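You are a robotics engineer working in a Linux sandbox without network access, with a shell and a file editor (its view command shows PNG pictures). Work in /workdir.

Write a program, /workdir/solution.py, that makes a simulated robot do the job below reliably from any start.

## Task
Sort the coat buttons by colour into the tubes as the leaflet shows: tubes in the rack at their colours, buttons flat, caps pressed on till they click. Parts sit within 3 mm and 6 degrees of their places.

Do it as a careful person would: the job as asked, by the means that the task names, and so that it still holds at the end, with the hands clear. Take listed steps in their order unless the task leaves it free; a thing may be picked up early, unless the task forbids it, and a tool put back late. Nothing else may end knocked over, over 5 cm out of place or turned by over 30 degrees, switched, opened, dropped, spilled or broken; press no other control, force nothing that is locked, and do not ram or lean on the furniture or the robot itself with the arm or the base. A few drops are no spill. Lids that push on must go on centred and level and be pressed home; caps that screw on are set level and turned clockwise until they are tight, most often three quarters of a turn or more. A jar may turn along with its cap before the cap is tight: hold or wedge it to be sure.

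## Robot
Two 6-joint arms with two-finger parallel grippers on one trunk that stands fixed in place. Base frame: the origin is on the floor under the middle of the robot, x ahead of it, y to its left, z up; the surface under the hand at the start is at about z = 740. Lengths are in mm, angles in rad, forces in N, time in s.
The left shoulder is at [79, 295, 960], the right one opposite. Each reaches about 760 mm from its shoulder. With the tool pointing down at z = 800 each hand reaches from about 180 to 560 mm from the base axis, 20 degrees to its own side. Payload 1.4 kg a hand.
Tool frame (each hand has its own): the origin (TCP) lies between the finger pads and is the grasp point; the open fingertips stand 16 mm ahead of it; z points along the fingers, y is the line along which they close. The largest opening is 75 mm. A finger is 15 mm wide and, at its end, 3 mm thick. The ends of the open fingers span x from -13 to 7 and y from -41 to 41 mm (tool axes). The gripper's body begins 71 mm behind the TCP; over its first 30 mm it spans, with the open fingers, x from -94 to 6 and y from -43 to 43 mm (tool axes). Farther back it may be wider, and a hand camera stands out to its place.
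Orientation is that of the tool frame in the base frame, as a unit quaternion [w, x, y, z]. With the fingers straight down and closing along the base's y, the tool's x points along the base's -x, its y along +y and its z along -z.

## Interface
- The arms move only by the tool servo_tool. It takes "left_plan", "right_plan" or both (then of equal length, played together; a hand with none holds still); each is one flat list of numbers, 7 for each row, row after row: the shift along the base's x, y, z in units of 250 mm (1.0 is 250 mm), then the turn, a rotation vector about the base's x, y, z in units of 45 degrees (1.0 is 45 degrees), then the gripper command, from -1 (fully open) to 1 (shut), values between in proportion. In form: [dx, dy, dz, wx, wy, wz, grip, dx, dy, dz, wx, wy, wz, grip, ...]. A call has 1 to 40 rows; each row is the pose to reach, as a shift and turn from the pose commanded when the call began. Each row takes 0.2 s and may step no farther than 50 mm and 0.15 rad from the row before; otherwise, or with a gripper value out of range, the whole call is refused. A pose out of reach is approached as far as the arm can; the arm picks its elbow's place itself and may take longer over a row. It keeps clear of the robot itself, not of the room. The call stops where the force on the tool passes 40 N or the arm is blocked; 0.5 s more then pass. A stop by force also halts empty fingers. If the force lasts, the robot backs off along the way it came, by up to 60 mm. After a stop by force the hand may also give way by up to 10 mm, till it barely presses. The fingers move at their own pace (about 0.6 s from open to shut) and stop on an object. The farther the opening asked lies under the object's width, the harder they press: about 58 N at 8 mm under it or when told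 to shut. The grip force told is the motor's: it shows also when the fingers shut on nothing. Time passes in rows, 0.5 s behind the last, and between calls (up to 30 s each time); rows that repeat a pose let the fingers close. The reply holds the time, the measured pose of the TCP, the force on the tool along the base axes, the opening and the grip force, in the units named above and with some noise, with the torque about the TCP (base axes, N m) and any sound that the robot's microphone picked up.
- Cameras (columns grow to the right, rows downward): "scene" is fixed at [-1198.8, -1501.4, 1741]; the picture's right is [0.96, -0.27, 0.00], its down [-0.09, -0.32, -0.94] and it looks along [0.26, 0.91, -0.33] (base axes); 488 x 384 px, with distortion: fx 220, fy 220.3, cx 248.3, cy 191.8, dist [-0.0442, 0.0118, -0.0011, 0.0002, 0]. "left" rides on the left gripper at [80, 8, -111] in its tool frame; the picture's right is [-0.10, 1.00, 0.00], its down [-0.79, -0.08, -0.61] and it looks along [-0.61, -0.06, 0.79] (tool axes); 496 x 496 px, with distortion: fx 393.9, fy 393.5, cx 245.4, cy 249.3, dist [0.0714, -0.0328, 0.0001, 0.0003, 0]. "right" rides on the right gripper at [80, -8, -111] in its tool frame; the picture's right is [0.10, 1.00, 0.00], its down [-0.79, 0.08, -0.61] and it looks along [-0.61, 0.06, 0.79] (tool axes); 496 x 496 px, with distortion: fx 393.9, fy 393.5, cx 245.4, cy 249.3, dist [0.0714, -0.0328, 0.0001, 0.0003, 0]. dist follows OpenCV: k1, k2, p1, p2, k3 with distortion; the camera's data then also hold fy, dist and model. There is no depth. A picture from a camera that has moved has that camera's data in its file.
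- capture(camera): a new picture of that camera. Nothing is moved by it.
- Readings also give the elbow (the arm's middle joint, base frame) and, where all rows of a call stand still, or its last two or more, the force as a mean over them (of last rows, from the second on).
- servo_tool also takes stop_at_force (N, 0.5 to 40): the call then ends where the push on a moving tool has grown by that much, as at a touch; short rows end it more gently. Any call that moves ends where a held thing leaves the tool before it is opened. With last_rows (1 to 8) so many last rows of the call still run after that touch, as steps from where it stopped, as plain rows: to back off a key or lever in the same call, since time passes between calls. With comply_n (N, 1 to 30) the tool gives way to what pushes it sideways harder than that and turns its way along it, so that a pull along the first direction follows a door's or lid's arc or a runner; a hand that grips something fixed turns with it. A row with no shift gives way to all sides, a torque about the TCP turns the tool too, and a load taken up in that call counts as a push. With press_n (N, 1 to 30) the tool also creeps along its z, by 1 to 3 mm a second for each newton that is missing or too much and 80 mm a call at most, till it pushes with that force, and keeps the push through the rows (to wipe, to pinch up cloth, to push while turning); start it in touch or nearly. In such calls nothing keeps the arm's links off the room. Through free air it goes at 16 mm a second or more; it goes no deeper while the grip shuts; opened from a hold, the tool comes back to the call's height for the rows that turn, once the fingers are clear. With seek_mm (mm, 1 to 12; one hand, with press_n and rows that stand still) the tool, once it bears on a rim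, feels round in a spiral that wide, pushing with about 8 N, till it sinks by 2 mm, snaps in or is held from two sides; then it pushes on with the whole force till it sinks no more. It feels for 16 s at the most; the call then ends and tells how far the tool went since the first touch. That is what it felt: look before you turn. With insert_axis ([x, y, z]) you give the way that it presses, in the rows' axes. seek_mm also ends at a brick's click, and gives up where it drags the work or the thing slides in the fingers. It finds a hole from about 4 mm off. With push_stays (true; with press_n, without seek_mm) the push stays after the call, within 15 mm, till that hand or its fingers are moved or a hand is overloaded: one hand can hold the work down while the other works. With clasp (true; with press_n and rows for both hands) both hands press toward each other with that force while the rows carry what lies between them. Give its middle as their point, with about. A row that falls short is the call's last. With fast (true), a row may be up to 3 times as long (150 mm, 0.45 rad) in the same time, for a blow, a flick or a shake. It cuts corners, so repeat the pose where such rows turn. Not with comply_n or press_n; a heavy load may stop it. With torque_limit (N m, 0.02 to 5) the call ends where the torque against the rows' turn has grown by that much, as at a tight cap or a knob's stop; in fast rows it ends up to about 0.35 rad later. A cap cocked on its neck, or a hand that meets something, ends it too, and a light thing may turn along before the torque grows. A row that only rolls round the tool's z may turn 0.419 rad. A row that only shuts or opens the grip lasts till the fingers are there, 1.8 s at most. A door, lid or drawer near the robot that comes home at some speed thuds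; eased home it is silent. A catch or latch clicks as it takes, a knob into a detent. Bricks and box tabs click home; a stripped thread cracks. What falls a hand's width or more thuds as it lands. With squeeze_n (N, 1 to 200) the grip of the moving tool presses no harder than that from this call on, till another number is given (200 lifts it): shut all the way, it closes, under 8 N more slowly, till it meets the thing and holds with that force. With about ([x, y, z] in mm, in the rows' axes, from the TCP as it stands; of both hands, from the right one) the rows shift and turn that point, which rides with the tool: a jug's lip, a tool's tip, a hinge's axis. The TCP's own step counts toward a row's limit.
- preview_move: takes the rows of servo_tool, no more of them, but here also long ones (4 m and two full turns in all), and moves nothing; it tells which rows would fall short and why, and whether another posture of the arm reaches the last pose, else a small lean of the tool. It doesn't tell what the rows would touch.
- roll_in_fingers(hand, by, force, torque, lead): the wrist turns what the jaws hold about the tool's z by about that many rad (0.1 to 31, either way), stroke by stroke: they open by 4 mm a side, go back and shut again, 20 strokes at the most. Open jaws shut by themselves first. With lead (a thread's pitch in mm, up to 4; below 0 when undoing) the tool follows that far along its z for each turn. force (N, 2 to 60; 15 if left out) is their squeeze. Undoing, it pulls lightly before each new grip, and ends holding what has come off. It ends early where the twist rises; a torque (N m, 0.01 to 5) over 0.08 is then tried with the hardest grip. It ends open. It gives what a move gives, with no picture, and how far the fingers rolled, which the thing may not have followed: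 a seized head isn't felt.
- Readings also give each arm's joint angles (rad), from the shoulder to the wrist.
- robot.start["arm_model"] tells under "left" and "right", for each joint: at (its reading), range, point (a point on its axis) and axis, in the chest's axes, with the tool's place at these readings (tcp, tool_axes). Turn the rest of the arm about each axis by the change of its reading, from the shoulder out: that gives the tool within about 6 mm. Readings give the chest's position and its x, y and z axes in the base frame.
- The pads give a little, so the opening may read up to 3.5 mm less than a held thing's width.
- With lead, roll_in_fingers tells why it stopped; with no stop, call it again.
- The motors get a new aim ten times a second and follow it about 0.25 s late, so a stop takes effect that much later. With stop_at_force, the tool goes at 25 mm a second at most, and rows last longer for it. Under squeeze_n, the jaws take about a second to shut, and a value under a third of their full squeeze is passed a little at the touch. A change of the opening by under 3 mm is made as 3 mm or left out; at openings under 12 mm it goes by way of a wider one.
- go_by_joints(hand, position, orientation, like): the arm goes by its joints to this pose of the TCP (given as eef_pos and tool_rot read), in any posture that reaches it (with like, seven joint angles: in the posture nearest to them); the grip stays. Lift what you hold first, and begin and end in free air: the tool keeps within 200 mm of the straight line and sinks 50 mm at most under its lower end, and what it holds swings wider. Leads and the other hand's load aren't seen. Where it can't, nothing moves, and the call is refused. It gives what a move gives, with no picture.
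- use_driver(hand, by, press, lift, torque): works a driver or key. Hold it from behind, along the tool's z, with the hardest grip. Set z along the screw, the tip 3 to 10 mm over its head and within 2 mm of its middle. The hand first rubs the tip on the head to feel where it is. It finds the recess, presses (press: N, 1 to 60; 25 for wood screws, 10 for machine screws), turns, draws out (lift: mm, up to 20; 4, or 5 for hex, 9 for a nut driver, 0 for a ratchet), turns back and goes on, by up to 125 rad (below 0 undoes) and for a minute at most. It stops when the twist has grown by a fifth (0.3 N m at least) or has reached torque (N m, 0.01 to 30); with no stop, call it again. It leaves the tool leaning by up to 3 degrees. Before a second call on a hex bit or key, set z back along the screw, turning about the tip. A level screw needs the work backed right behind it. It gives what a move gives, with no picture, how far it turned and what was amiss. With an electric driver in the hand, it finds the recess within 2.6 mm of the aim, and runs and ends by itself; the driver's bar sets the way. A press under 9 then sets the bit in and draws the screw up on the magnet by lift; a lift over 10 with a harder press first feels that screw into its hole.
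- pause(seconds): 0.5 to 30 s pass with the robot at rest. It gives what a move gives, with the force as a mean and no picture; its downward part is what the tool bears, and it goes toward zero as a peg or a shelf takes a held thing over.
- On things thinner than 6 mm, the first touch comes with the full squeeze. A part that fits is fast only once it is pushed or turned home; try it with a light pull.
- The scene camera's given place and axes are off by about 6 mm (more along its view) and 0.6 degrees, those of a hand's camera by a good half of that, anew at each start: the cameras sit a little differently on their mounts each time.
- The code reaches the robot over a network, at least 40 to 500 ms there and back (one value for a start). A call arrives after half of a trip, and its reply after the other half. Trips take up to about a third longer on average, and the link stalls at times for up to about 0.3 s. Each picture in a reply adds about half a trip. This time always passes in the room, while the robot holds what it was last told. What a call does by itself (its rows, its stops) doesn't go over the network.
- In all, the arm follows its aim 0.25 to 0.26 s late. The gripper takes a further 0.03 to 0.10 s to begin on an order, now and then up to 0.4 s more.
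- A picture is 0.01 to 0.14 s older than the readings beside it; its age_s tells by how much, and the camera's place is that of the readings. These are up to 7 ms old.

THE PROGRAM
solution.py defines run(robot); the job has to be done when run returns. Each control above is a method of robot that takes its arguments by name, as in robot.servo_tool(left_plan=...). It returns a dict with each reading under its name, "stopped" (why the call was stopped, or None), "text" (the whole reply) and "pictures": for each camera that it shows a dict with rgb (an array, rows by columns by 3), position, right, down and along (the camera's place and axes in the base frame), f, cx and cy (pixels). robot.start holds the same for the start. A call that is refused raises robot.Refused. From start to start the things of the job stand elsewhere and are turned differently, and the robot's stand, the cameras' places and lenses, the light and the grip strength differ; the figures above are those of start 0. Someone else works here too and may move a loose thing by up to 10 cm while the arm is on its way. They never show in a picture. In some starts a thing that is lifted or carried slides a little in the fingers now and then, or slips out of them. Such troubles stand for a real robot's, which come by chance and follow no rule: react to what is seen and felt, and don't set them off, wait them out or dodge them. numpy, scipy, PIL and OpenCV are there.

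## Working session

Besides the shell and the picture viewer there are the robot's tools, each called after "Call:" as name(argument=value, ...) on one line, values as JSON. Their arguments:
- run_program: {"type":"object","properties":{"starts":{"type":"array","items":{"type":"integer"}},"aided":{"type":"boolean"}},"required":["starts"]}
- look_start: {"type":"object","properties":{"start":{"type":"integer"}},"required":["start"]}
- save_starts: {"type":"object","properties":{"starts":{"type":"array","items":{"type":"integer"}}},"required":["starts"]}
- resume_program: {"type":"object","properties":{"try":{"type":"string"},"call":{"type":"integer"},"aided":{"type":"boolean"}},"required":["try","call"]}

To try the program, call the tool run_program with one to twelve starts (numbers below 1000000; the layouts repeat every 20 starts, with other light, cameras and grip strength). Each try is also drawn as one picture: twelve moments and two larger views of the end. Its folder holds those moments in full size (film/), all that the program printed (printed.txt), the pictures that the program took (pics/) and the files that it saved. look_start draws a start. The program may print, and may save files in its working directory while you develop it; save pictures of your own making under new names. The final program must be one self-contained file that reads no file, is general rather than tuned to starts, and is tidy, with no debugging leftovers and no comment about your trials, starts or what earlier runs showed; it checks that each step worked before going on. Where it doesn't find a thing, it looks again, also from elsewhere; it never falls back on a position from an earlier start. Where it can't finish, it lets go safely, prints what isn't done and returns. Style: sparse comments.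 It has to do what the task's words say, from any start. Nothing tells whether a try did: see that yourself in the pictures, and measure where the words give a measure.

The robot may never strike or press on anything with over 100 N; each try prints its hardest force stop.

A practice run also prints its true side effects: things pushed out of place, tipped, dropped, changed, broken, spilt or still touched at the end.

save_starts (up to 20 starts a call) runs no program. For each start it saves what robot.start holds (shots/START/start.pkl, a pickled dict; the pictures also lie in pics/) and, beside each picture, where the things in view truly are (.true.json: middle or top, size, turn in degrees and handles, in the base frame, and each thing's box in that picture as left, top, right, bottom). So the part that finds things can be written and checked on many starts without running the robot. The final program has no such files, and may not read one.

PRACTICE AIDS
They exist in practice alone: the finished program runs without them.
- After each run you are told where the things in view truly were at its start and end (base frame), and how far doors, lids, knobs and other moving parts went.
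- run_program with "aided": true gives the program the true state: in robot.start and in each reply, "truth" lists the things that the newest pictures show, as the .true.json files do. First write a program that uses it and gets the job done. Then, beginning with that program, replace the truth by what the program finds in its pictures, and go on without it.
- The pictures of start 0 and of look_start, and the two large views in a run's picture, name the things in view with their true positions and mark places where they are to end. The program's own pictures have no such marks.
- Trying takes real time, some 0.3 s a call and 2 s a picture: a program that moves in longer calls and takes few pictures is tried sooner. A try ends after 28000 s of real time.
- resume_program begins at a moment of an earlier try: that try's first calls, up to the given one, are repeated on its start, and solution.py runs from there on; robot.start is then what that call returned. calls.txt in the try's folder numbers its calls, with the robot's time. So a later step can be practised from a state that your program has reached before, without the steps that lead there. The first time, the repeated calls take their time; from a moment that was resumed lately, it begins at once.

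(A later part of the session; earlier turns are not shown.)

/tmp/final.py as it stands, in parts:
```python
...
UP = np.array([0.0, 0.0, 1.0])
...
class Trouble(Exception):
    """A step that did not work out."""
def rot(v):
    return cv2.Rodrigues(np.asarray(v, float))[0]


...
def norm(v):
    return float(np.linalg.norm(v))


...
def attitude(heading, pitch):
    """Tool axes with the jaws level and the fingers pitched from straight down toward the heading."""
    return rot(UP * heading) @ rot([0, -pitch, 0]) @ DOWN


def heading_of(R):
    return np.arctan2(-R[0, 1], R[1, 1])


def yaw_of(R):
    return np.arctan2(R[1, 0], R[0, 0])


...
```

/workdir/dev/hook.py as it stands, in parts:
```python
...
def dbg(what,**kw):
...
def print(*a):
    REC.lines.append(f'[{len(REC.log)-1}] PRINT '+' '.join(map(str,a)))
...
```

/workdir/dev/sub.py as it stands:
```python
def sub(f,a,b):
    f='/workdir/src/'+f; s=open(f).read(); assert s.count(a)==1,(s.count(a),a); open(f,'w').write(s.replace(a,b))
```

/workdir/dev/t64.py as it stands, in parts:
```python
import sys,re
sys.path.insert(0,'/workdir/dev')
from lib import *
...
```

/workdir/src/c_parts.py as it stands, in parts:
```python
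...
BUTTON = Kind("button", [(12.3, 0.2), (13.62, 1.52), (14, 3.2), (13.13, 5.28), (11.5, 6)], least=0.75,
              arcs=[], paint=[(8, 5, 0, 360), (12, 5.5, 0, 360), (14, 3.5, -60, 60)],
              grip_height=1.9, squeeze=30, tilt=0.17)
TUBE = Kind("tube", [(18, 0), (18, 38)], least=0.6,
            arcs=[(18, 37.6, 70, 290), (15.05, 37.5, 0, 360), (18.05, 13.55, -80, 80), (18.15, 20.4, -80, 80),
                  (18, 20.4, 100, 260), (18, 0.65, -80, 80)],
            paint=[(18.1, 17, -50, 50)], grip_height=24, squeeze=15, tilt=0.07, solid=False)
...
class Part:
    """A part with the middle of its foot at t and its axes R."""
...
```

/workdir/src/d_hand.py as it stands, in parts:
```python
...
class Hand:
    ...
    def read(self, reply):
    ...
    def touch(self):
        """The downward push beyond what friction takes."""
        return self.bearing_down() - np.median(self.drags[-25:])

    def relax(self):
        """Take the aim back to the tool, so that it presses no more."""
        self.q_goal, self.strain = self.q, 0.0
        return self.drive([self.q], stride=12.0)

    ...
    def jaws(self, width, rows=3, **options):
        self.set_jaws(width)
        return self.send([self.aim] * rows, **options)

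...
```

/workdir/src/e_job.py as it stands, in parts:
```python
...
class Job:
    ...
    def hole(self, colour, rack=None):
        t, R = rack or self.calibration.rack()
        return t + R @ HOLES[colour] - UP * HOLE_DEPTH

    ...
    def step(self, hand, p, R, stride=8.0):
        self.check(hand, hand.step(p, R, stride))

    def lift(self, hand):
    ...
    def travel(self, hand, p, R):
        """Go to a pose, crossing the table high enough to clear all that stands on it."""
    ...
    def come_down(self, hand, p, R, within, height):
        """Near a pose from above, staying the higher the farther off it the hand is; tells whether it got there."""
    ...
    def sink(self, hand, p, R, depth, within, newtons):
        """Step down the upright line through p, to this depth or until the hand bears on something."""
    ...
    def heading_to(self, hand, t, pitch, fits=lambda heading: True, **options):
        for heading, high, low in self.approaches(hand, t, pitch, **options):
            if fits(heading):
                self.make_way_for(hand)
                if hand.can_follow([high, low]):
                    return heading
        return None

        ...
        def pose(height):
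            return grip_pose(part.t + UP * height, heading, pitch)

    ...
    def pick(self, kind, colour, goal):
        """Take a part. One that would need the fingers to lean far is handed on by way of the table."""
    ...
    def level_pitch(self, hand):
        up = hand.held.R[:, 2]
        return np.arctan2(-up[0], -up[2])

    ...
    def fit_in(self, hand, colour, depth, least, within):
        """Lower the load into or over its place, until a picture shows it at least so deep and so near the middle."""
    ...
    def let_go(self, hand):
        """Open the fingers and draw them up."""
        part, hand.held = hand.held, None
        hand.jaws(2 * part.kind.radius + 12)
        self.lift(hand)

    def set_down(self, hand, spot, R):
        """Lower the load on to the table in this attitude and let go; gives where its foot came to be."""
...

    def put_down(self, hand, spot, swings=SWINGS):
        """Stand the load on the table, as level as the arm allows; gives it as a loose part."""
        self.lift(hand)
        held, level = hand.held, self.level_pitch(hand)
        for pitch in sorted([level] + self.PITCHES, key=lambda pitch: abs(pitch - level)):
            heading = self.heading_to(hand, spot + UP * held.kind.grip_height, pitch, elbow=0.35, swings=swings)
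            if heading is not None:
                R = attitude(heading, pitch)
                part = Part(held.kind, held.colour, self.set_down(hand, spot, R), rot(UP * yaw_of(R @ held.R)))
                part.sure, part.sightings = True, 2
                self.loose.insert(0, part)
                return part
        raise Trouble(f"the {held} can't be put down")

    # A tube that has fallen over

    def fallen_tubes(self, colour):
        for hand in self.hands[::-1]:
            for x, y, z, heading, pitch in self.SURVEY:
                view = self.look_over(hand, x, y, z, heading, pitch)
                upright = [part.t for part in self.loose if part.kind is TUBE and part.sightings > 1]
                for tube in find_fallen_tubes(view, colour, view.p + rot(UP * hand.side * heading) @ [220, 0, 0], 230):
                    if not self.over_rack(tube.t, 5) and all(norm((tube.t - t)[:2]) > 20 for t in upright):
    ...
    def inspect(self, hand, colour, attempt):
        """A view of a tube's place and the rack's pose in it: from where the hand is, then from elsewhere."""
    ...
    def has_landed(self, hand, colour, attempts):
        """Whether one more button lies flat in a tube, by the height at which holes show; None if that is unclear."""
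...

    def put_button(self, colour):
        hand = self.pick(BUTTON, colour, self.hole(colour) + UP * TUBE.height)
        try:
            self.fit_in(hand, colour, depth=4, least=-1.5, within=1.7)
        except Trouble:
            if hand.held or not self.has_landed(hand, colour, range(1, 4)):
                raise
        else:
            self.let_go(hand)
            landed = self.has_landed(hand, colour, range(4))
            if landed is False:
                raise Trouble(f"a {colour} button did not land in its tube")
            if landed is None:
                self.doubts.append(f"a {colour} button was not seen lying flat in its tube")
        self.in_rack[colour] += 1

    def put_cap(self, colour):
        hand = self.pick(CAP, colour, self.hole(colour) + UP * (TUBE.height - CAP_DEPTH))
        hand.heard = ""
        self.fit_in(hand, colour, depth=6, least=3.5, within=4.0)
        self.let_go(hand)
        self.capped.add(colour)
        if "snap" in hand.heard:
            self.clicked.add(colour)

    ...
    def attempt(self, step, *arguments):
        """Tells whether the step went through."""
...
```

```bash
cd /workdir && python3 - <<'EOF'
import sys; sys.path.insert(0,'/workdir/dev')
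from sub import sub
s=open('/workdir/src/e_job.py').read()
a=s.index('    def put_button(self, colour):'); b=s.index('    def put_cap(self, colour):')
s=s[:a]+'''    def stir(self, hand, colour, reach):
        """Move the shut fingertips round in a tube's mouth, so that a button that stands on its edge falls flat."""
        top, middle = self.hole(colour) + UP * TUBE.height, np.array([-2.5, 0, 5.5])
        R = self.attitude_near(hand, top - UP * 10, 0.3, elbow=0.55)
        self.travel(hand, top + UP * 35 - R @ middle, R)
        _, rack = self.inspect(hand, colour, 0)
        if not rack:
            return
        p = self.hole(colour, rack) + UP * TUBE.height - R @ middle
        hand.jaws(0, rows=5, squeeze_n=20)
        self.come_down(hand, p + UP * 14, R, within=1.5, height=2.5)
        miss = self.sink(hand, p, R, depth=0, within=1.5, newtons=1.5)
        for ahead, aside in ((0, 1.4), (1, 0), (0, -1.4), (-1, 0), (0, 0)):
            shift = rot(UP * heading_of(R)) @ [reach * ahead, reach * aside, max(0, miss[2] - 1)]
            for _ in range(3):
                if norm(hand.miss(p + shift, R)) > 1.2:
                    self.step(hand, p + shift, R)
            dbg('print', text=f'  stir {hand.miss(p, R) @ rot(UP * heading_of(R))} touch {hand.touch():.1f}')  #dbg
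        hand.relax()
        self.lift(hand)
        hand.jaws(40)

    def put_button(self, colour):
        hand = self.pick(BUTTON, colour, self.hole(colour) + UP * TUBE.height)
        try:
            self.fit_in(hand, colour, depth=4, least=-1.5, within=1.7)
            self.let_go(hand)
        except Trouble as trouble:
            if hand.held:
                raise
            print(f"Trouble: {trouble}")
        over_tube = norm((hand.pose()[0] - self.hole(colour))[:2]) < 30
        landed = self.has_landed(hand, colour, range(4))
        for reach in (4.0, 5.0, 5.5):
            if landed is None and over_tube:
                self.attempt(self.stir, hand, colour, reach)
                landed = self.has_landed(hand, colour, range(4))
        if not landed:
            raise Trouble(f"a {colour} button is not to be seen lying flat in its tube")
        self.in_rack[colour] += 1

'''+s[b:]
a=s.index('    def put_down(self, hand, spot, swings=SWINGS):'); b=s.index('    # A tube that has fallen over')
s=s[:a]+'''    def attitude_near(self, hand, t, pitch, **options):
        """An attitude in which the fingers can come down to the point t, with about this pitch."""
        self.lift(hand)
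        for other in sorted([pitch] + self.PITCHES, key=lambda other: abs(other - pitch)):
            heading = self.heading_to(hand, t, other, **options)
            if heading is not None:
                return attitude(heading, other)
        raise Trouble(f"a place is out of the {hand.name} hand's reach")

    def put_down(self, hand, spot, swings=SWINGS):
        """Stand the load on the table, as level as the arm allows; gives it as a loose part."""
        held = hand.held
        R = self.attitude_near(hand, spot + UP * held.kind.grip_height, self.level_pitch(hand), elbow=0.35, swings=swings)
        part = Part(held.kind, held.colour, self.set_down(hand, spot, R), rot(UP * yaw_of(R @ held.R)))
        part.sure, part.sightings = True, 2
        self.loose.insert(0, part)
        return part

'''+s[b:]
open('/workdir/src/e_job.py','w').write(s)
EOF
grep -n "count\b.*attempt\|count 1 " runs/025_start33/dbg.txt runs/026_start27/dbg.txt | head -3; grep -n "t82\|t104" runs/025_start33/dbg.txt runs/026_start27/dbg.txt | head -6 | cut -c1-150; sed -n '955,961p' runs/034_start58/calls.txt | cut -c1-150; python3 - <<'EOF'
import pickle
log,_=pickle.load(open('/workdir/runs/034_start58/log.pkl','rb'))
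print([ (i,log[i][0]) for i in range(954,962)]); print(log[958][2].keys()); print(log[0][2].keys())
EOF
```

```text
runs/025_start33/dbg.txt:92:[405]   count 1 [-1.9 -2.0  1.7  1.8]
runs/025_start33/dbg.txt:94:[408]   count 1 [10.2  1.7 -1.8 -1.3]
runs/025_start33/dbg.txt:156:[583]   count 1 [ 0.2 -3.2  0.6 10.9]
runs/025_start33/dbg.txt:157:[583]   TRUTH tube 415 -15 771 t0; button 419 -20 770 t82
runs/025_start33/dbg.txt:159:[586]   TRUTH tube 415 -15 771 t0; button 419 -20 770 t82
runs/025_start33/dbg.txt:161:[589]   TRUTH tube 415 -15 771 t0; button 419 -20 770 t82
runs/025_start33/dbg.txt:178:[627]   TRUTH tube 415 -15 771 t0; button 412 -12 770 t107; button 419 -19 770 t82
runs/025_start33/dbg.txt:180:[630]   TRUTH tube 415 -15 771 t0; button 412 -12 770 t107; button 419 -19 770 t82
runs/025_start33/dbg.txt:182:[633]   TRUTH tube 415 -15 771 t0; button 412 -12 770 t107; button 419 -19 770 t82
955 1086.0 s servo_tool
956 1086.2 s capture
957 1087.9 s servo_tool
958 1089.2 s servo_tool
959 1089.4 s capture
960 1091.5 s servo_tool
961 1092.4 s servo_tool
[(954, 'servo_tool'), (955, 'servo_tool'), (956, 'capture'), (957, 'servo_tool'), (958, 'servo_tool'), (959, 'capture'), (960, 'servo_tool'), (961, 'servo_tool')]
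dict_keys(['stopped', 'text', 't', 'left_eef_pos', 'left_tool_rot', 'left_contact_force', 'left_wrist_torque', 'left_width', 'left_gripper_force', 'left_joint angles', 'left_elbow', 'right_eef_pos', 'right_tool_rot', 'right_contact_force', 'right_wrist_torque', 'right_width', 'right_gripper_force', 'right_joint angles', 'right_elbow', "right joints allow a turn about the tool's z of", 'chest position', 'chest axes', 'truth', 'pictures'])
dict_keys(['stopped', 'text', 't', 'left_eef_pos', 'left_tool_rot', 'left_contact_force', 'left_wrist_torque', 'left_width', 'left_gripper_force', 'left_joint angles', 'left_elbow', 'right_eef_pos', 'right_tool_rot', 'right_contact_force', 'right_wrist_torque', 'right_width', 'right_gripper_force', 'right_joint angles', 'right_elbow', 'chest position', 'chest axes', 'truth', 'pictures', 'arm_model'])
```

```bash
cd /workdir; wc -l src/*.py; cat src/a_geom.py src/b_view.py
```

```text
  109 src/a_geom.py
  254 src/b_view.py
  217 src/c_parts.py
  324 src/d_hand.py
  839 src/e_job.py
 1743 total
"""Sort coat buttons into tubes by colour: tubes into the rack, buttons in, caps pressed on.

The joint readings are some degrees off, so each arm is calibrated against the rack as its camera
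sees it, and every grasp and release is aimed from a close picture.
"""
from collections import Counter
from itertools import islice

import cv2
import numpy as np
from scipy.spatial.transform import Rotation

UP = np.array([0.0, 0.0, 1.0])
COLOURS = ("blue", "yellow", "pink", "cream")  # the leaflet's order, also along the rack
BUTTON_COUNT = dict(blue=3, yellow=3, pink=3, cream=2)

TABLE_Z, TRAY_Z, RACK_Z = 740.0, 744.0, 764.0
HOLE_DEPTH, TUBE_FLOOR, CAP_DEPTH = 12.0, 4.0, 8.7
CARRY_Z = 835.0  # aimed at this height, a load clears capped tubes though the arm sags
STAND_X, STAND_Z = 172.0, 852.0  # front edge of the beam that carries the arms
RACK_HALF = (140.0, 40.0)
HOLES = {c: np.array([u, 6.0, 0.0]) for c, u in zip(COLOURS, (-99.0, -33.0, 33.0, 99.0))}
LABEL_HALF, LABEL_BACK = 19.0, -22.0

MAX_OPENING = 75.0
TIP = np.array([6.0, 0.0, 16.0])  # the fingertips' corner on the camera's side, tool frame
CORNERS = np.array([TIP, TIP - [9, 0, 0]])
DOWN = np.diag([-1.0, 1.0, -1.0])


class Trouble(Exception):
    """A step that did not work out."""


def rot(v):
    return cv2.Rodrigues(np.asarray(v, float))[0]


def rotvec(R):
    return Rotation.from_matrix(R).as_rotvec()


def norm(v):
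    return float(np.linalg.norm(v))


def wrap(a):
    return (a + np.pi) % (2 * np.pi) - np.pi


def attitude(heading, pitch):
    """Tool axes with the jaws level and the fingers pitched from straight down toward the heading."""
    return rot(UP * heading) @ rot([0, -pitch, 0]) @ DOWN


def heading_of(R):
    return np.arctan2(-R[0, 1], R[1, 1])


def yaw_of(R):
    return np.arctan2(R[1, 0], R[0, 0])


def pitch_of(R):
    return np.arctan2(-R[2, 0], -R[2, 2])


class Chain:
    """Nominal kinematics of one arm."""

    JOINTS = [0, 1, 3, 4, 5, 6]

    def __init__(self, model, chest):
        self.rest = np.array(model["at"])[self.JOINTS]
        self.limits = np.array(model["range"])[self.JOINTS]
        self.points = np.array(model["point"])[self.JOINTS] + chest
        axes = np.array(model["axis"])[self.JOINTS]
        self.axes = axes / np.linalg.norm(axes, axis=1)[:, None]
        self.tcp = np.array(model["tcp"]) + chest
        self.tool = Rotation.from_matrix(np.array(model["tool_axes"]).T).as_matrix()
        self.shoulder = self.points[0]

    def forward(self, q):
        """Tool position and axes, and the Jacobian."""
        R, t = np.eye(3), np.zeros(3)
        points, axes = np.empty((6, 3)), np.empty((6, 3))
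        for i in range(6):
            points[i], axes[i] = R @ self.points[i] + t, R @ self.axes[i]
            R = R @ rot(self.axes[i] * (q[i] - self.rest[i]))
            t = points[i] - R @ self.points[i]
        p = R @ self.tcp + t
        return p, R @ self.tool, np.vstack([np.cross(axes, p - points).T, axes.T])

    def inverse(self, p, R, q, forward=None):
        """Joint angles near q that give this pose, or None."""
        weight = np.array([1, 1, 1, 200, 200, 200.0])
        for _ in range(40):
            p1, R1, J = (forward or self.forward)(q)
            error = np.r_[p - p1, rotvec(R @ R1.T)] * weight
            if norm(error) < 0.02:
                return q
            J = J * weight[:, None]
            step = np.linalg.solve(J.T @ J + 10 * np.eye(6), J.T @ error)
            moved = np.clip(q + step * min(1, 0.5 / np.abs(step).max()), *self.limits.T)
            if norm(moved - q) < 1e-6:
                break
            q = moved
        return None


def finger_hulls(width):
    """Convex pieces of the fingers and the gripper's body, in the tool frame."""
    levels = [[(6, 16, 2.2), (-3, 16, 2.2)], [(6.3, -2, 5.5), (-17, -2, 5.5)],
              [(7, -52, 28), (-62, -52, 28)], [(7, -74, 28), (-94, -74, 28)]]
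    hulls = [np.array([(x, side * (width / 2 + k * thick), z) for x, z, thick in a + b for k in (0, 1)])
             for side in (1, -1) for a, b in zip(levels, levels[1:])]
    return hulls + [np.array([(x, y, z) for x in (7, -94) for y in (-46, 46) for z in (-64, -95)])]


def sample(image, uv):
    """The image's values at these pixel positions."""
    flat = np.asarray(uv, np.float32).reshape(-1, 2)
    grid = np.pad(flat, ((0, -len(flat) % 256), (0, 0))).reshape(-1, 256, 2)
    out = cv2.remap(image, grid, None, cv2.INTER_LINEAR, borderValue=0)
    return out.reshape(-1, *image.shape[2:])[:len(flat)].reshape(*uv.shape[:-1], *image.shape[2:])


class View:
    """A picture with the camera's place and a mask of what the gripper leaves free."""

    def __init__(self, picture, white):
        self.K = np.array([[picture["f"], 0, picture["cx"]],
                           [0, picture.get("fy", picture["f"]), picture["cy"]], [0, 0, 1]])
        self.dist = np.array(picture.get("dist", np.zeros(5)), float)
        self.rgb = np.asarray(picture["rgb"], np.float32)
        self.balance(white)
        self.free = np.zeros(self.rgb.shape[:2], np.uint8)
        self.free[2:-2, 2:-2] = 1
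        self.p, self.R = np.zeros(3), np.eye(3)

    def balance(self, white):
        """Take out the colour cast. For judging colours, overexposed white is kept white."""
        self.image = cv2.GaussianBlur(self.rgb, (0, 0), 0.7) / np.float32(white)
        self.glare = float(252 / max(white))
        self.paint = np.minimum(self.image, self.glare)

    def depth(self, points):
        return (points - self.p) @ self.R[:, 2]

    def project(self, points):
        local = (np.asarray(points, float) - self.p) @ self.R
        z = np.maximum(local[..., 2], 1)
        x, y = local[..., 0] / z, local[..., 1] / z
        r2 = np.minimum(x * x + y * y, 1.5)
        k1, k2, p1, p2, k3 = self.dist
        gain = 1 + r2 * (k1 + r2 * (k2 + r2 * k3))
        u = x * gain + 2 * p1 * x * y + p2 * (r2 + 2 * x * x)
        v = y * gain + 2 * p2 * x * y + p1 * (r2 + 2 * y * y)
        uv = np.stack([u * self.K[0, 0] + self.K[0, 2], v * self.K[1, 1] + self.K[1, 2]], -1)
        return np.clip(uv, -5000, 5000)

    def rays(self, uv):
        flat = cv2.undistortPoints(np.asarray(uv, float).reshape(-1, 1, 2), self.K, self.dist).reshape(-1, 2)
        return np.c_[flat, np.ones(len(flat))] @ self.R.T

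    def without(self, hulls, margin):
        """The free mask less the outlines of these convex point sets."""
        covered = np.zeros_like(self.free)
        for hull in hulls:
            hull = hull[self.depth(hull) > 10]
            if len(hull) > 2:
                cv2.fillConvexPoly(covered, cv2.convexHull(np.round(self.project(hull)).astype(np.int32)), 1)
        disc = cv2.getStructuringElement(cv2.MORPH_ELLIPSE, (2 * margin + 1,) * 2)
        return self.free * (cv2.dilate(covered, disc) == 0)

    def top_down(self, origin, size, pitch, z):
        """The picture as laid on the level plane at z, and where it is valid."""
        x, y = np.meshgrid(*[origin[i] + np.arange(size[i]) * pitch for i in (0, 1)])
        points = np.stack([x, y, np.full_like(x, z)], -1)
        uv = self.project(points)
        return sample(self.paint, uv), (sample(self.free, uv) > 0) & (self.depth(points) > 20)


class Fit:
    """Pose of an edge model in a picture, refined from a guess with the covariance `prior`.

    `model(eye)` gives edge points and tangents in the thing's frame, as seen from `eye` in that frame.
    """

    def __init__(self, view, model, t0, R0, prior, start=3.0, free=None, faint=0.8):
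        free = view.free if free is None else free
        stiffness = np.linalg.inv(prior)
        x = np.zeros(6)
        scales = [s for s in (14, 10, 7, 5, 3.5, 2.5, 1.7, 1.2) if s <= start] + [1.0, 0.8, 0.8]
        for scale in scales:
            t, R = t0 + x[:3], rot(x[3:]) @ R0
            points, tangents = model((view.p - t) @ R)
            arms = points @ R.T
            uv = view.project(arms + t)
            along = view.project(arms + t + 0.2 * tangents @ R.T) - uv
            normal = np.c_[along[:, 1], -along[:, 0]] / (np.linalg.norm(along, axis=1)[:, None] + 1e-9)
            shift = np.stack([((view.project(arms + t + 0.1 * e) - uv) * normal).sum(1) * 10 for e in np.eye(3)], 1)
            J = np.c_[shift, np.cross(arms, shift)]
            offset, strength, seen = self.find_edges(view, free, uv, normal, scale)
            seen &= view.depth(arms + t) > 30
            trust = np.clip(strength / faint, 0, 1) ** 2 * seen
            step = np.zeros(6)
            for _ in range(5):
                w = trust / (1 + ((offset - J @ step) / (0.6 * scale)) ** 2) ** 2 / (1.5 * scale) ** 2
                info = J.T @ (J * w[:, None])
                step = np.linalg.solve(info + stiffness, J.T @ (w * offset) - stiffness @ x)
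            x = x + step
        self.t, self.R, self.x = t0 + x[:3], rot(x[3:]) @ R0, x
        self.info, self.cov = info, np.linalg.inv(info + stiffness)
        self.uv, self.residual, self.visible = uv + normal * offset[:, None], offset - J @ step, seen
        self.on_edge = seen & (trust > 0.2) & (np.abs(self.residual) < 1.0)
        self.count = int(self.on_edge.sum())
        self.share = self.count / max(1, seen.sum())
        self.seen = seen.mean()

    @staticmethod
    def find_edges(view, free, uv, normal, scale):
        step = 0.5 if scale < 3 else 1.0
        k = int(np.ceil((2.5 * scale + 2) / step))
        s = np.arange(-k, k + 1) * step
        line = uv[:, None] + normal[:, None] * s[None, :, None]
        ok = sample(free, line) > 0
        values = sample(view.image, line)
        level = cv2.blur(values, (int(8 / step) + 1, 1))
        slope = np.linalg.norm(np.gradient(values, step, axis=1) / np.sqrt(4 * level + 20), axis=2)
        rows = np.arange(len(uv))
        i = np.clip((slope * ok * np.exp(-0.5 * (s / (1.5 * scale + 0.5)) ** 2)).argmax(1), 1, len(s) - 2)
        for _ in range(3):
            here = slope[rows, i]
            i = np.clip(i + (slope[rows, i + 1] > here) - (slope[rows, i - 1] > here), 1, len(s) - 2)
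        a, b, c = slope[rows, i - 1], slope[rows, i], slope[rows, i + 1]
        offset = s[i] + step * np.clip(0.5 * (a - c) / np.minimum(a - 2 * b + c, -1e-6), -1, 1)
        near = int(2 / step)
        return offset, b * ok[rows, i], ok[:, k - near:k + near + 1].all(1)


def spread(*sigmas):
    return np.diag(np.array(sigmas, float) ** 2)


def segment(a, b, step):
    a, b = np.array(a, float), np.array(b, float)
    n = max(2, int(norm(b - a) / step))
    return a + (np.arange(n)[:, None] + 0.5) / n * (b - a), np.tile((b - a) / norm(b - a), (n, 1))


def circle(radius, z, angles):
    c, s = np.cos(angles), np.sin(angles)
    return np.c_[radius * c, radius * s, z + 0 * c], np.c_[-s, c, 0 * c]


def joined(pieces):
    return np.vstack([p[0] for p in pieces]), np.vstack([p[1] for p in pieces])


def rack_edges():
    a, b = RACK_HALF
    corners = [(-a, b, 0), (a, b, 0), (a, -b, 0), (-a, -b, 0), (-a, b, 0)]
    pieces = [segment(p, q, 3) for p, q in zip(corners, corners[1:])]
    for u, _, _ in HOLES.values():
        left, right = u - LABEL_HALF, u + LABEL_HALF
        corners = [(left, -b, 0), (left, LABEL_BACK, 0), (right, LABEL_BACK, 0), (right, -b, 0)]
        pieces += [segment(p, q, 2) for p, q in zip(corners, corners[1:])]
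    return joined(pieces)


RACK_EDGES = rack_edges()


def rack_model(eye):
    pieces = [RACK_EDGES]
    for hole in HOLES.values():
        away = np.arctan2(*(hole - eye)[1::-1])
        for radius, z, half in ((20, 0, 180), (18.4, -1.6, 80)):
            points, tangents = circle(radius, z, away + np.radians(np.arange(-half, half, 8.0)))
            pieces.append((points + hole, tangents))
    return joined(pieces)


def search_rack(view):
    """Rough place and turn of the rack: its wood and labels matched in a top-down map."""
    pitch, reach = 3.0, 168.0
    origin = np.array([130.0, -380.0]) - reach
    image, valid = view.top_down(origin, (295, 366), pitch, RACK_Z)
    r, g, b = np.moveaxis(image, -1, 0)
    total = r + g + b + 30
    rg, gb = (r - g) / total, (g - b) / total
    glaring = image.max(2) > view.glare - 3
    wood = ((rg > 0.035) | glaring) & (gb > 0.03) & (r > 60)
    blue, yellow = rg + gb < -0.12 + 0.08 * glaring, (gb > 0.08) & (rg <= 0.035)
    pink = (rg > 0.06 - 0.04 * glaring) & (gb < 0)
    maps = [np.float32(m & valid) for m in (wood, blue, yellow, pink, ~(wood | blue | yellow | pink))]
    x, y = np.meshgrid(*[np.arange(-reach, reach + 1, pitch)] * 2)
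    best = (-np.inf, None, None)
    for yaw in np.radians(np.arange(0, 360, 5)):
        u, v = x * np.cos(yaw) + y * np.sin(yaw), y * np.cos(yaw) - x * np.sin(yaw)
        inside = 1.0 * ((abs(u) < RACK_HALF[0]) & (abs(v) < RACK_HALF[1]))
        around = ((abs(u) < RACK_HALF[0] + 15) & (abs(v) < RACK_HALF[1] + 15)) - inside
        labels = [inside * (abs(u - h[0]) < LABEL_HALF) * (v < LABEL_BACK) for h in HOLES.values()]
        kernels = [inside - around - 1.5 * sum(labels), 3 * labels[0], 3 * labels[1], 3 * labels[2],
                   2 * labels[3] - inside]
        score = sum(cv2.matchTemplate(m, np.float32(k), cv2.TM_CCORR) for m, k in zip(maps, kernels))
        _, top, _, at = cv2.minMaxLoc(score)
        if top > best[0]:
            best = (top, np.r_[origin + reach + np.array(at) * pitch, RACK_Z], yaw)
    return best[0] * pitch ** 2 / (4 * RACK_HALF[0] * RACK_HALF[1]), best[1], best[2]


def fit_rack_widely(view, t, yaw, free=None):
    """The best rack fit from several guesses of the camera's tilt and distance."""
    guesses = [(np.zeros(3), 1.0)] + [(0.07 * np.array([np.cos(a), np.sin(a), 0]), k)
                                      for a in np.arange(4) * np.pi / 2 for k in (0.95, 1.05)]
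    best = None
    for tilt, k in guesses:
        fit = Fit(view, rack_model, view.p + (t - view.p) * k, rot(tilt) @ rot(UP * yaw),
                  spread(25, 25, 25, 0.08, 0.08, 0.08), start=10, free=free)
        if best is None or fit.count > best.count:
            best = fit
        if best.share > 0.93:
            break
    return best


def table_white(view):
    """The camera's colour cast, from the grey that fills most of the picture."""
    pixels = view.rgb[view.free > 0]
    pixels = pixels[(pixels.min(1) > 70) & (pixels.max(1) < 245)]
    tint = pixels / pixels.mean(1, keepdims=True)
    tint = tint[np.abs(tint - 1).max(1) < 0.25]
    if len(tint) < 2000:
        return np.ones(3)
    white = np.median(tint, 0)
    for _ in range(5):
        white = np.median(tint[np.argsort(np.abs(tint - white).sum(1))[:len(tint) // 3]], 0)
    return white


def fingertip_pixel(view, guess, outward):
    """Where a fingertip's dark outline ends against the table, to a part of a pixel; or None."""
    grey = view.rgb.mean(2)
    across = np.array([-outward[1], outward[0]])
    a, b = np.meshgrid(np.arange(-32, 32, 0.25), np.arange(-32, 40, 0.25))
    patch = sample(grey, guess + a[..., None] * across - b[..., None] * outward)
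    dark, bright = np.percentile(patch, 4), np.median(patch[:40])
    if bright < dark + 35:
        return None
    _, labels = cv2.connectedComponents(np.uint8(patch < (dark + bright) / 2))
    base = labels[-1][labels[-1] > 0]
    if not len(base):
        return None
    finger = labels == np.bincount(base).argmax()
    widths = finger.sum(1) / 4
    top = int(np.argmax(widths >= 3.5))
    if top < 8 or top + 24 >= len(widths) or not 5 < widths[top + 16] < 16:
        return None
    middle = a[top + 6:top + 12][finger[top + 6:top + 12]].mean()
    return guess + middle * across - b[top, 0] * outward
```

```bash
cd /workdir; cat src/c_parts.py
```

```text
class Kind:
    """A round part. Arcs are (radius, height, from, to), in degrees from the side that faces the eye."""

    def __init__(self, name, profile, least, arcs, paint, grip_height, squeeze, tilt, solid=True):
        self.name, self.profile, self.solid = name, np.array(profile, float), solid
        self.radius, self.height = self.profile.max(0)
        self.least, self.arcs, self.paint = least, arcs, paint
        self.grip_height, self.squeeze = grip_height, squeeze
        self.tilt = tilt  # how far off level it may be put in its place

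    @staticmethod
    def sweep(arcs, eye):
        facing = np.arctan2(eye[1], eye[0])
        return [circle(r, z, facing + np.radians(np.arange(a, b, 5.0) + 2.5)) for r, z, a, b in arcs]

    def edges(self, eye):
        pieces = self.sweep(self.arcs, eye)
        if self.solid:
            angles = np.radians(np.arange(0, 360, 4.0))
            r, z = self.profile.T
            toward = eye[0] * np.cos(angles) + eye[1] * np.sin(angles)
            k = ((r - toward[:, None]) / np.maximum(eye[2] - z, 1)).argmax(1)
            pieces.append(circle(r[k], z[k], angles))
        return joined(pieces)

    def hull(self, t, R):
        return joined([circle(r, z, np.arange(24) * np.pi / 12) for r, z in self.profile])[0] @ R.T + t


BUTTON = Kind("button", [(12.3, 0.2), (13.62, 1.52), (14, 3.2), (13.13, 5.28), (11.5, 6)], least=0.75,
              arcs=[], paint=[(8, 5, 0, 360), (12, 5.5, 0, 360), (14, 3.5, -60, 60)],
              grip_height=1.9, squeeze=30, tilt=0.17)
TUBE = Kind("tube", [(18, 0), (18, 38)], least=0.6,
            arcs=[(18, 37.6, 70, 290), (15.05, 37.5, 0, 360), (18.05, 13.55, -80, 80), (18.15, 20.4, -80, 80),
                  (18, 20.4, 100, 260), (18, 0.65, -80, 80)],
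            paint=[(18.1, 17, -50, 50)], grip_height=24, squeeze=15, tilt=0.07, solid=False)
CAP = Kind("cap", [(21.2, 0.4), (21.4, 12.8), (19.3, 15)], least=0.72,
           arcs=[(21.4, 12.9, -70, 70), (19.4, 15, -80, 80)],
           paint=[(10, 15, 0, 360), (20.4, 14, -90, 90), (21.5, 9, -60, 60)],
           grip_height=4.6, squeeze=20, tilt=0.07)


FALLEN = Kind("fallen tube", [(18, 0), (18, 36)], least=None, arcs=[], paint=[], grip_height=11, squeeze=20, tilt=None)


def fallen_tube_edges(eye):
    """A tube on its side, with the foot under its middle and the mouth along x."""
    axes, bottom = rot([0, np.pi / 2, 0]), np.array([-TUBE.height / 2, 0, TUBE.radius])
    eye = (eye - bottom) @ axes
    pieces = Kind.sweep([(18, z, -80, 80) for z in (0.65, 13.55, 20.4, 37.6)] + [(15.05, 37.5, -60, 60)], eye)
    flanks = circle(18, 0, np.arctan2(eye[1], eye[0]) + np.array([-1.5, 1.5]))[0]
    points, tangents = joined(pieces + [segment(foot, foot + UP * TUBE.height, 1.5) for foot in flanks])
    return points @ axes.T + bottom, tangents @ axes.T


def seated_tube_edges(eye):
    return joined(Kind.sweep(TUBE.arcs[:-1], eye))


def outline_scores(view, kind, places):
    """How well the picture's edges run along those of such a part, stood at each of these places: 0 to 1."""
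    blur = max(0.6, 0.5 * view.K[0, 0] / norm(view.p - places.mean(0)))
    image = cv2.GaussianBlur(np.sqrt(view.image + 5), (0, 0), blur)
    gx, gy = (cv2.Sobel(image, cv2.CV_32F, *d, scale=blur / 8) for d in ((1, 0), (0, 1)))
    c, s = (gx * gx - gy * gy).sum(2), 2 * (gx * gy).sum(2)
    free = np.float32(view.free)
    field = np.dstack([c * free / (np.hypot(c, s) + 0.01), s * free / (np.hypot(c, s) + 0.01), free])
    facing = (view.p - places) @ [1, 1j, 0]
    eye = np.array([np.median(np.abs(facing)), 0, view.p[2] - places[0, 2]])
    facing /= np.abs(facing) + 1e-9
    points, tangents = (a[::3] for a in kind.edges(eye))
    total = seen = 0
    for point, tangent in zip(points, tangents):
        spot, along = facing * complex(*point[:2]), facing * complex(*tangent[:2])
        spot = places + np.c_[spot.real, spot.imag, np.full(len(places), point[2])]
        uv = view.project(spot)
        along = (view.project(spot + 0.3 * np.c_[along.real, along.imag, 0 * along.real]) - uv) @ [1, 1j]
        wave = -(along / (np.abs(along) + 1e-9)) ** 2
        found = sample(field, uv)
        total, seen = total + found[:, 0] * wave.real + found[:, 1] * wave.imag, seen + found[:, 2]
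    return total / np.maximum(seen, 0.8 * len(points))


class Part:
    """A part with the middle of its foot at t and its axes R."""

    def __init__(self, kind, colour, t, R=np.eye(3)):
        self.kind, self.colour, self.t, self.R = kind, colour, t, R
        self.base = t[2]  # the height of what it is taken to stand on
        self.sure = False  # from afar, yellow and cream look alike
        self.sightings = 1
        self.blocked = []  # headings in which the fingers did not get down to it

    def may_be(self, colour):
        return colour == self.colour or (not self.sure and {colour, self.colour} == {"yellow", "cream"})

    def __str__(self):
        return f"{self.colour} {self.kind.name}"


def colour_masks(image):
    hue, saturation, _ = np.moveaxis(cv2.cvtColor(np.float32(image), cv2.COLOR_RGB2HSV), -1, 0)
    warm = (15 < hue) & (hue < 85) & (saturation > 0.07)
    return dict(blue=(205 < hue) & (hue < 260) & (saturation > 0.3), pink=(hue > 305) & (saturation > 0.25),
                yellow=warm & (saturation > 0.39), cream=warm & (saturation <= 0.39))


def colour_at(view, points):
    """The colour that shows best at these points, where gloss has not whitened it; or None."""
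    uv = view.project(points)
    paint = sample(view.paint, uv)[sample(view.free, uv) > 0] + 3
    if len(paint) < 8:
        return None
    saturation = 1 - paint.min(1) / paint.max(1)
    best = np.median(paint[saturation >= np.percentile(saturation, 70)], 0)
    return next((colour for colour, mask in colour_masks([[best]]).items() if mask.any()), None)


def colour_of(view, kind, t, R=np.eye(3)):
    return colour_at(view, joined(kind.sweep(kind.paint, (view.p - t) @ R))[0] @ R.T + t)


def labels_agree(view, t, R):
    """Whether the labels in view have their colours, as they would not on a rack taken one hole off."""
    patch = np.array([(u, v, 0) for u in range(-12, 13, 4) for v in (-35, -31, -27)])
    found = [(colour_at(view, (patch + [hole[0], 0, 0]) @ R.T + t), colour) for colour, hole in HOLES.items()]
    return sum(2 * (seen == colour) - 1 for seen, colour in found if seen in ("blue", "pink")) >= 0


def find_parts(view, kind, middle, reach, bases, play=2.0):
    """Parts of one kind that stand upright about this place at about one of these heights, the clearest first."""
    close = reach < 60
    pitch, least = (1.0, kind.least - 0.12) if close else (1.5, kind.least)
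    x, y = np.meshgrid(*[middle[i] + np.arange(-reach, reach, pitch) for i in (0, 1)])
    fits = []
    for base in bases:
        places, scores = np.stack([x, y, np.full_like(x, base)], -1), np.zeros(x.shape, np.float32)
        shown = (sample(view.free, view.project(places)) > 0) | close
        if shown.any():
            scores[shown] = outline_scores(view, kind, places[shown])
        peaks = (scores == cv2.dilate(scores, np.ones((int(24 / pitch) + 1,) * 2))) & (scores > least)
        fits += [Fit(view, kind.edges, guess, np.eye(3), spread(3, 3, play, 0.005, 0.005, 0.001), start=2.5)
                 for guess in places[peaks]]
    parts = []
    for fit in sorted(fits, key=lambda fit: -fit.share):
        colour = colour_of(view, kind, fit.t)
        dbg('cand', kind=kind.name, share=fit.share, seen=fit.seen, t=fit.t, colour=colour, dist=norm(view.p - fit.t))  #dbg
        if (colour and fit.seen > 0.6 and fit.share > (0.33 if kind.solid else 0.58)
                and all(norm((fit.t - part.t)[:2]) > kind.radius for part in parts)):
            parts.append(Part(kind, colour, fit.t))
    return parts


def fit_fallen_tube(view, t, headings):
    """The best fit of a tube that lies about t with its mouth about one of these ways."""
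    def fit(t, R, play, start):
        return Fit(view, fallen_tube_edges, t, R, spread(play, play, 3, 0.005, 0.005, 0.25), start)

    rough = max((fit(t, rot(UP * heading), 6, 10) for heading in headings), key=lambda fit: fit.count)
    return max((fit(rough.t + shift * rough.R[:, 0], rot(UP * turn) @ rough.R, 2, 2.5)
                for turn, shift in ((0, 0), (np.pi, 0), (np.pi, -4), (0, -4))), key=lambda fit: fit.count)


def find_fallen_tubes(view, colour, middle, reach):
    """Tubes on their sides about this place, looked for where a patch as small as a band has the colour."""
    origin = middle[:2] - reach
    image, valid = view.top_down(origin, (2 * reach,) * 2, 1.0, TRAY_Z + 32)
    masks = colour_masks(image + 3)
    mask = masks[colour] | masks["cream"] & (colour == "yellow")
    _, _, stats, centres = cv2.connectedComponentsWithStats(np.uint8(mask & valid))
    parts = []
    for stat, centre in zip(stats, centres):
        if 70 < stat[cv2.CC_STAT_AREA] < 700:
            fit = fit_fallen_tube(view, np.r_[origin + centre, TRAY_Z], np.arange(12) * np.pi / 6)
            dbg('print', text=f'  fallen? {fit.t} share {fit.share:.2f} seen {fit.seen:.2f}')  #dbg
            if fit.share > 0.63 and fit.seen > 0.7:
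                parts.append(Part(FALLEN, colour, fit.t, fit.R))
    return parts


def find_holes(view, t, R=np.eye(3), reach=(1.25, 1.25)):
    """How clearly three of the four holes show of a button that lies about t, and where it lies by them."""
    pitch, ring = 0.25, 3.9
    steps = np.round(np.array(reach) / pitch).astype(int)
    x, y = np.meshgrid(*[np.arange(-n - 28, n + 29) * pitch for n in steps])
    patch = np.log(sample(view.image.max(2), view.project(t + np.stack([x, y, 0 * x + 4.3], -1) @ R.T)) + 20)
    around = np.round(8 * circle(1, 0, np.arange(8) * np.pi / 4)[0][:, :2]).astype(int)
    dark = np.sort([np.roll(patch, shift, (0, 1)) for shift in around], 0)[1] - patch
    shifts = np.stack(np.meshgrid(*[np.arange(-n, n + 1) for n in steps]), -1).reshape(-1, 1, 1, 2)
    angles = np.radians(np.arange(0, 90, 5))[:, None] + np.arange(4) * np.pi / 2
    holes = steps + 28 + shifts + ring / pitch * np.stack([np.cos(angles), np.sin(angles)], -1)
    depths = np.sort(sample(dark, holes), -1)
    best = depths[..., :3].mean(-1).max(1).argmax()
    return depths[..., 1].max(), t + R @ np.r_[shifts[best, 0, 0] * pitch, 0]


def locate_button(view, t, R, reach):
    """The middle of the foot of a button that lies near t, in the plane of t; or None."""
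    score, t = find_holes(view, t, R, reach)
    dbg('print', text=f'  holes {score:.2f}') if score < 0.2 else None  #dbg
    if score < 0.1:
        return None
    axes = np.kron(np.eye(2), R)
    return Fit(view, BUTTON.edges, t, R, axes @ spread(0.3, 0.3, 0.05, 0.01, 0.01, 0.01) @ axes.T, 1.7, faint=0.55).t


def plain_table(view, middle):
    """Points of the table about this place, with how far around each it is bare."""
    origin, pitch = middle[:2] - 200, 2.0
    image, valid = view.top_down(origin, (200, 200), pitch, TABLE_Z)
    grey = valid & (image.min(2) > 0.78 * image.max(2)) & (image.max(2) > 50)
    shade = cv2.GaussianBlur(np.log(image.mean(2) + 20), (0, 0), 1)
    smooth = np.hypot(*np.gradient(shade)) < 0.025
    room = cv2.distanceTransform(np.pad(np.uint8(grey & smooth), 1), cv2.DIST_L2, 5)[1:-1, 1:-1] * pitch
    return [(np.r_[origin + pitch * np.array([i, j]), TABLE_Z], room[j, i])
            for j in range(0, 200, 5) for i in range(0, 200, 5)]
```

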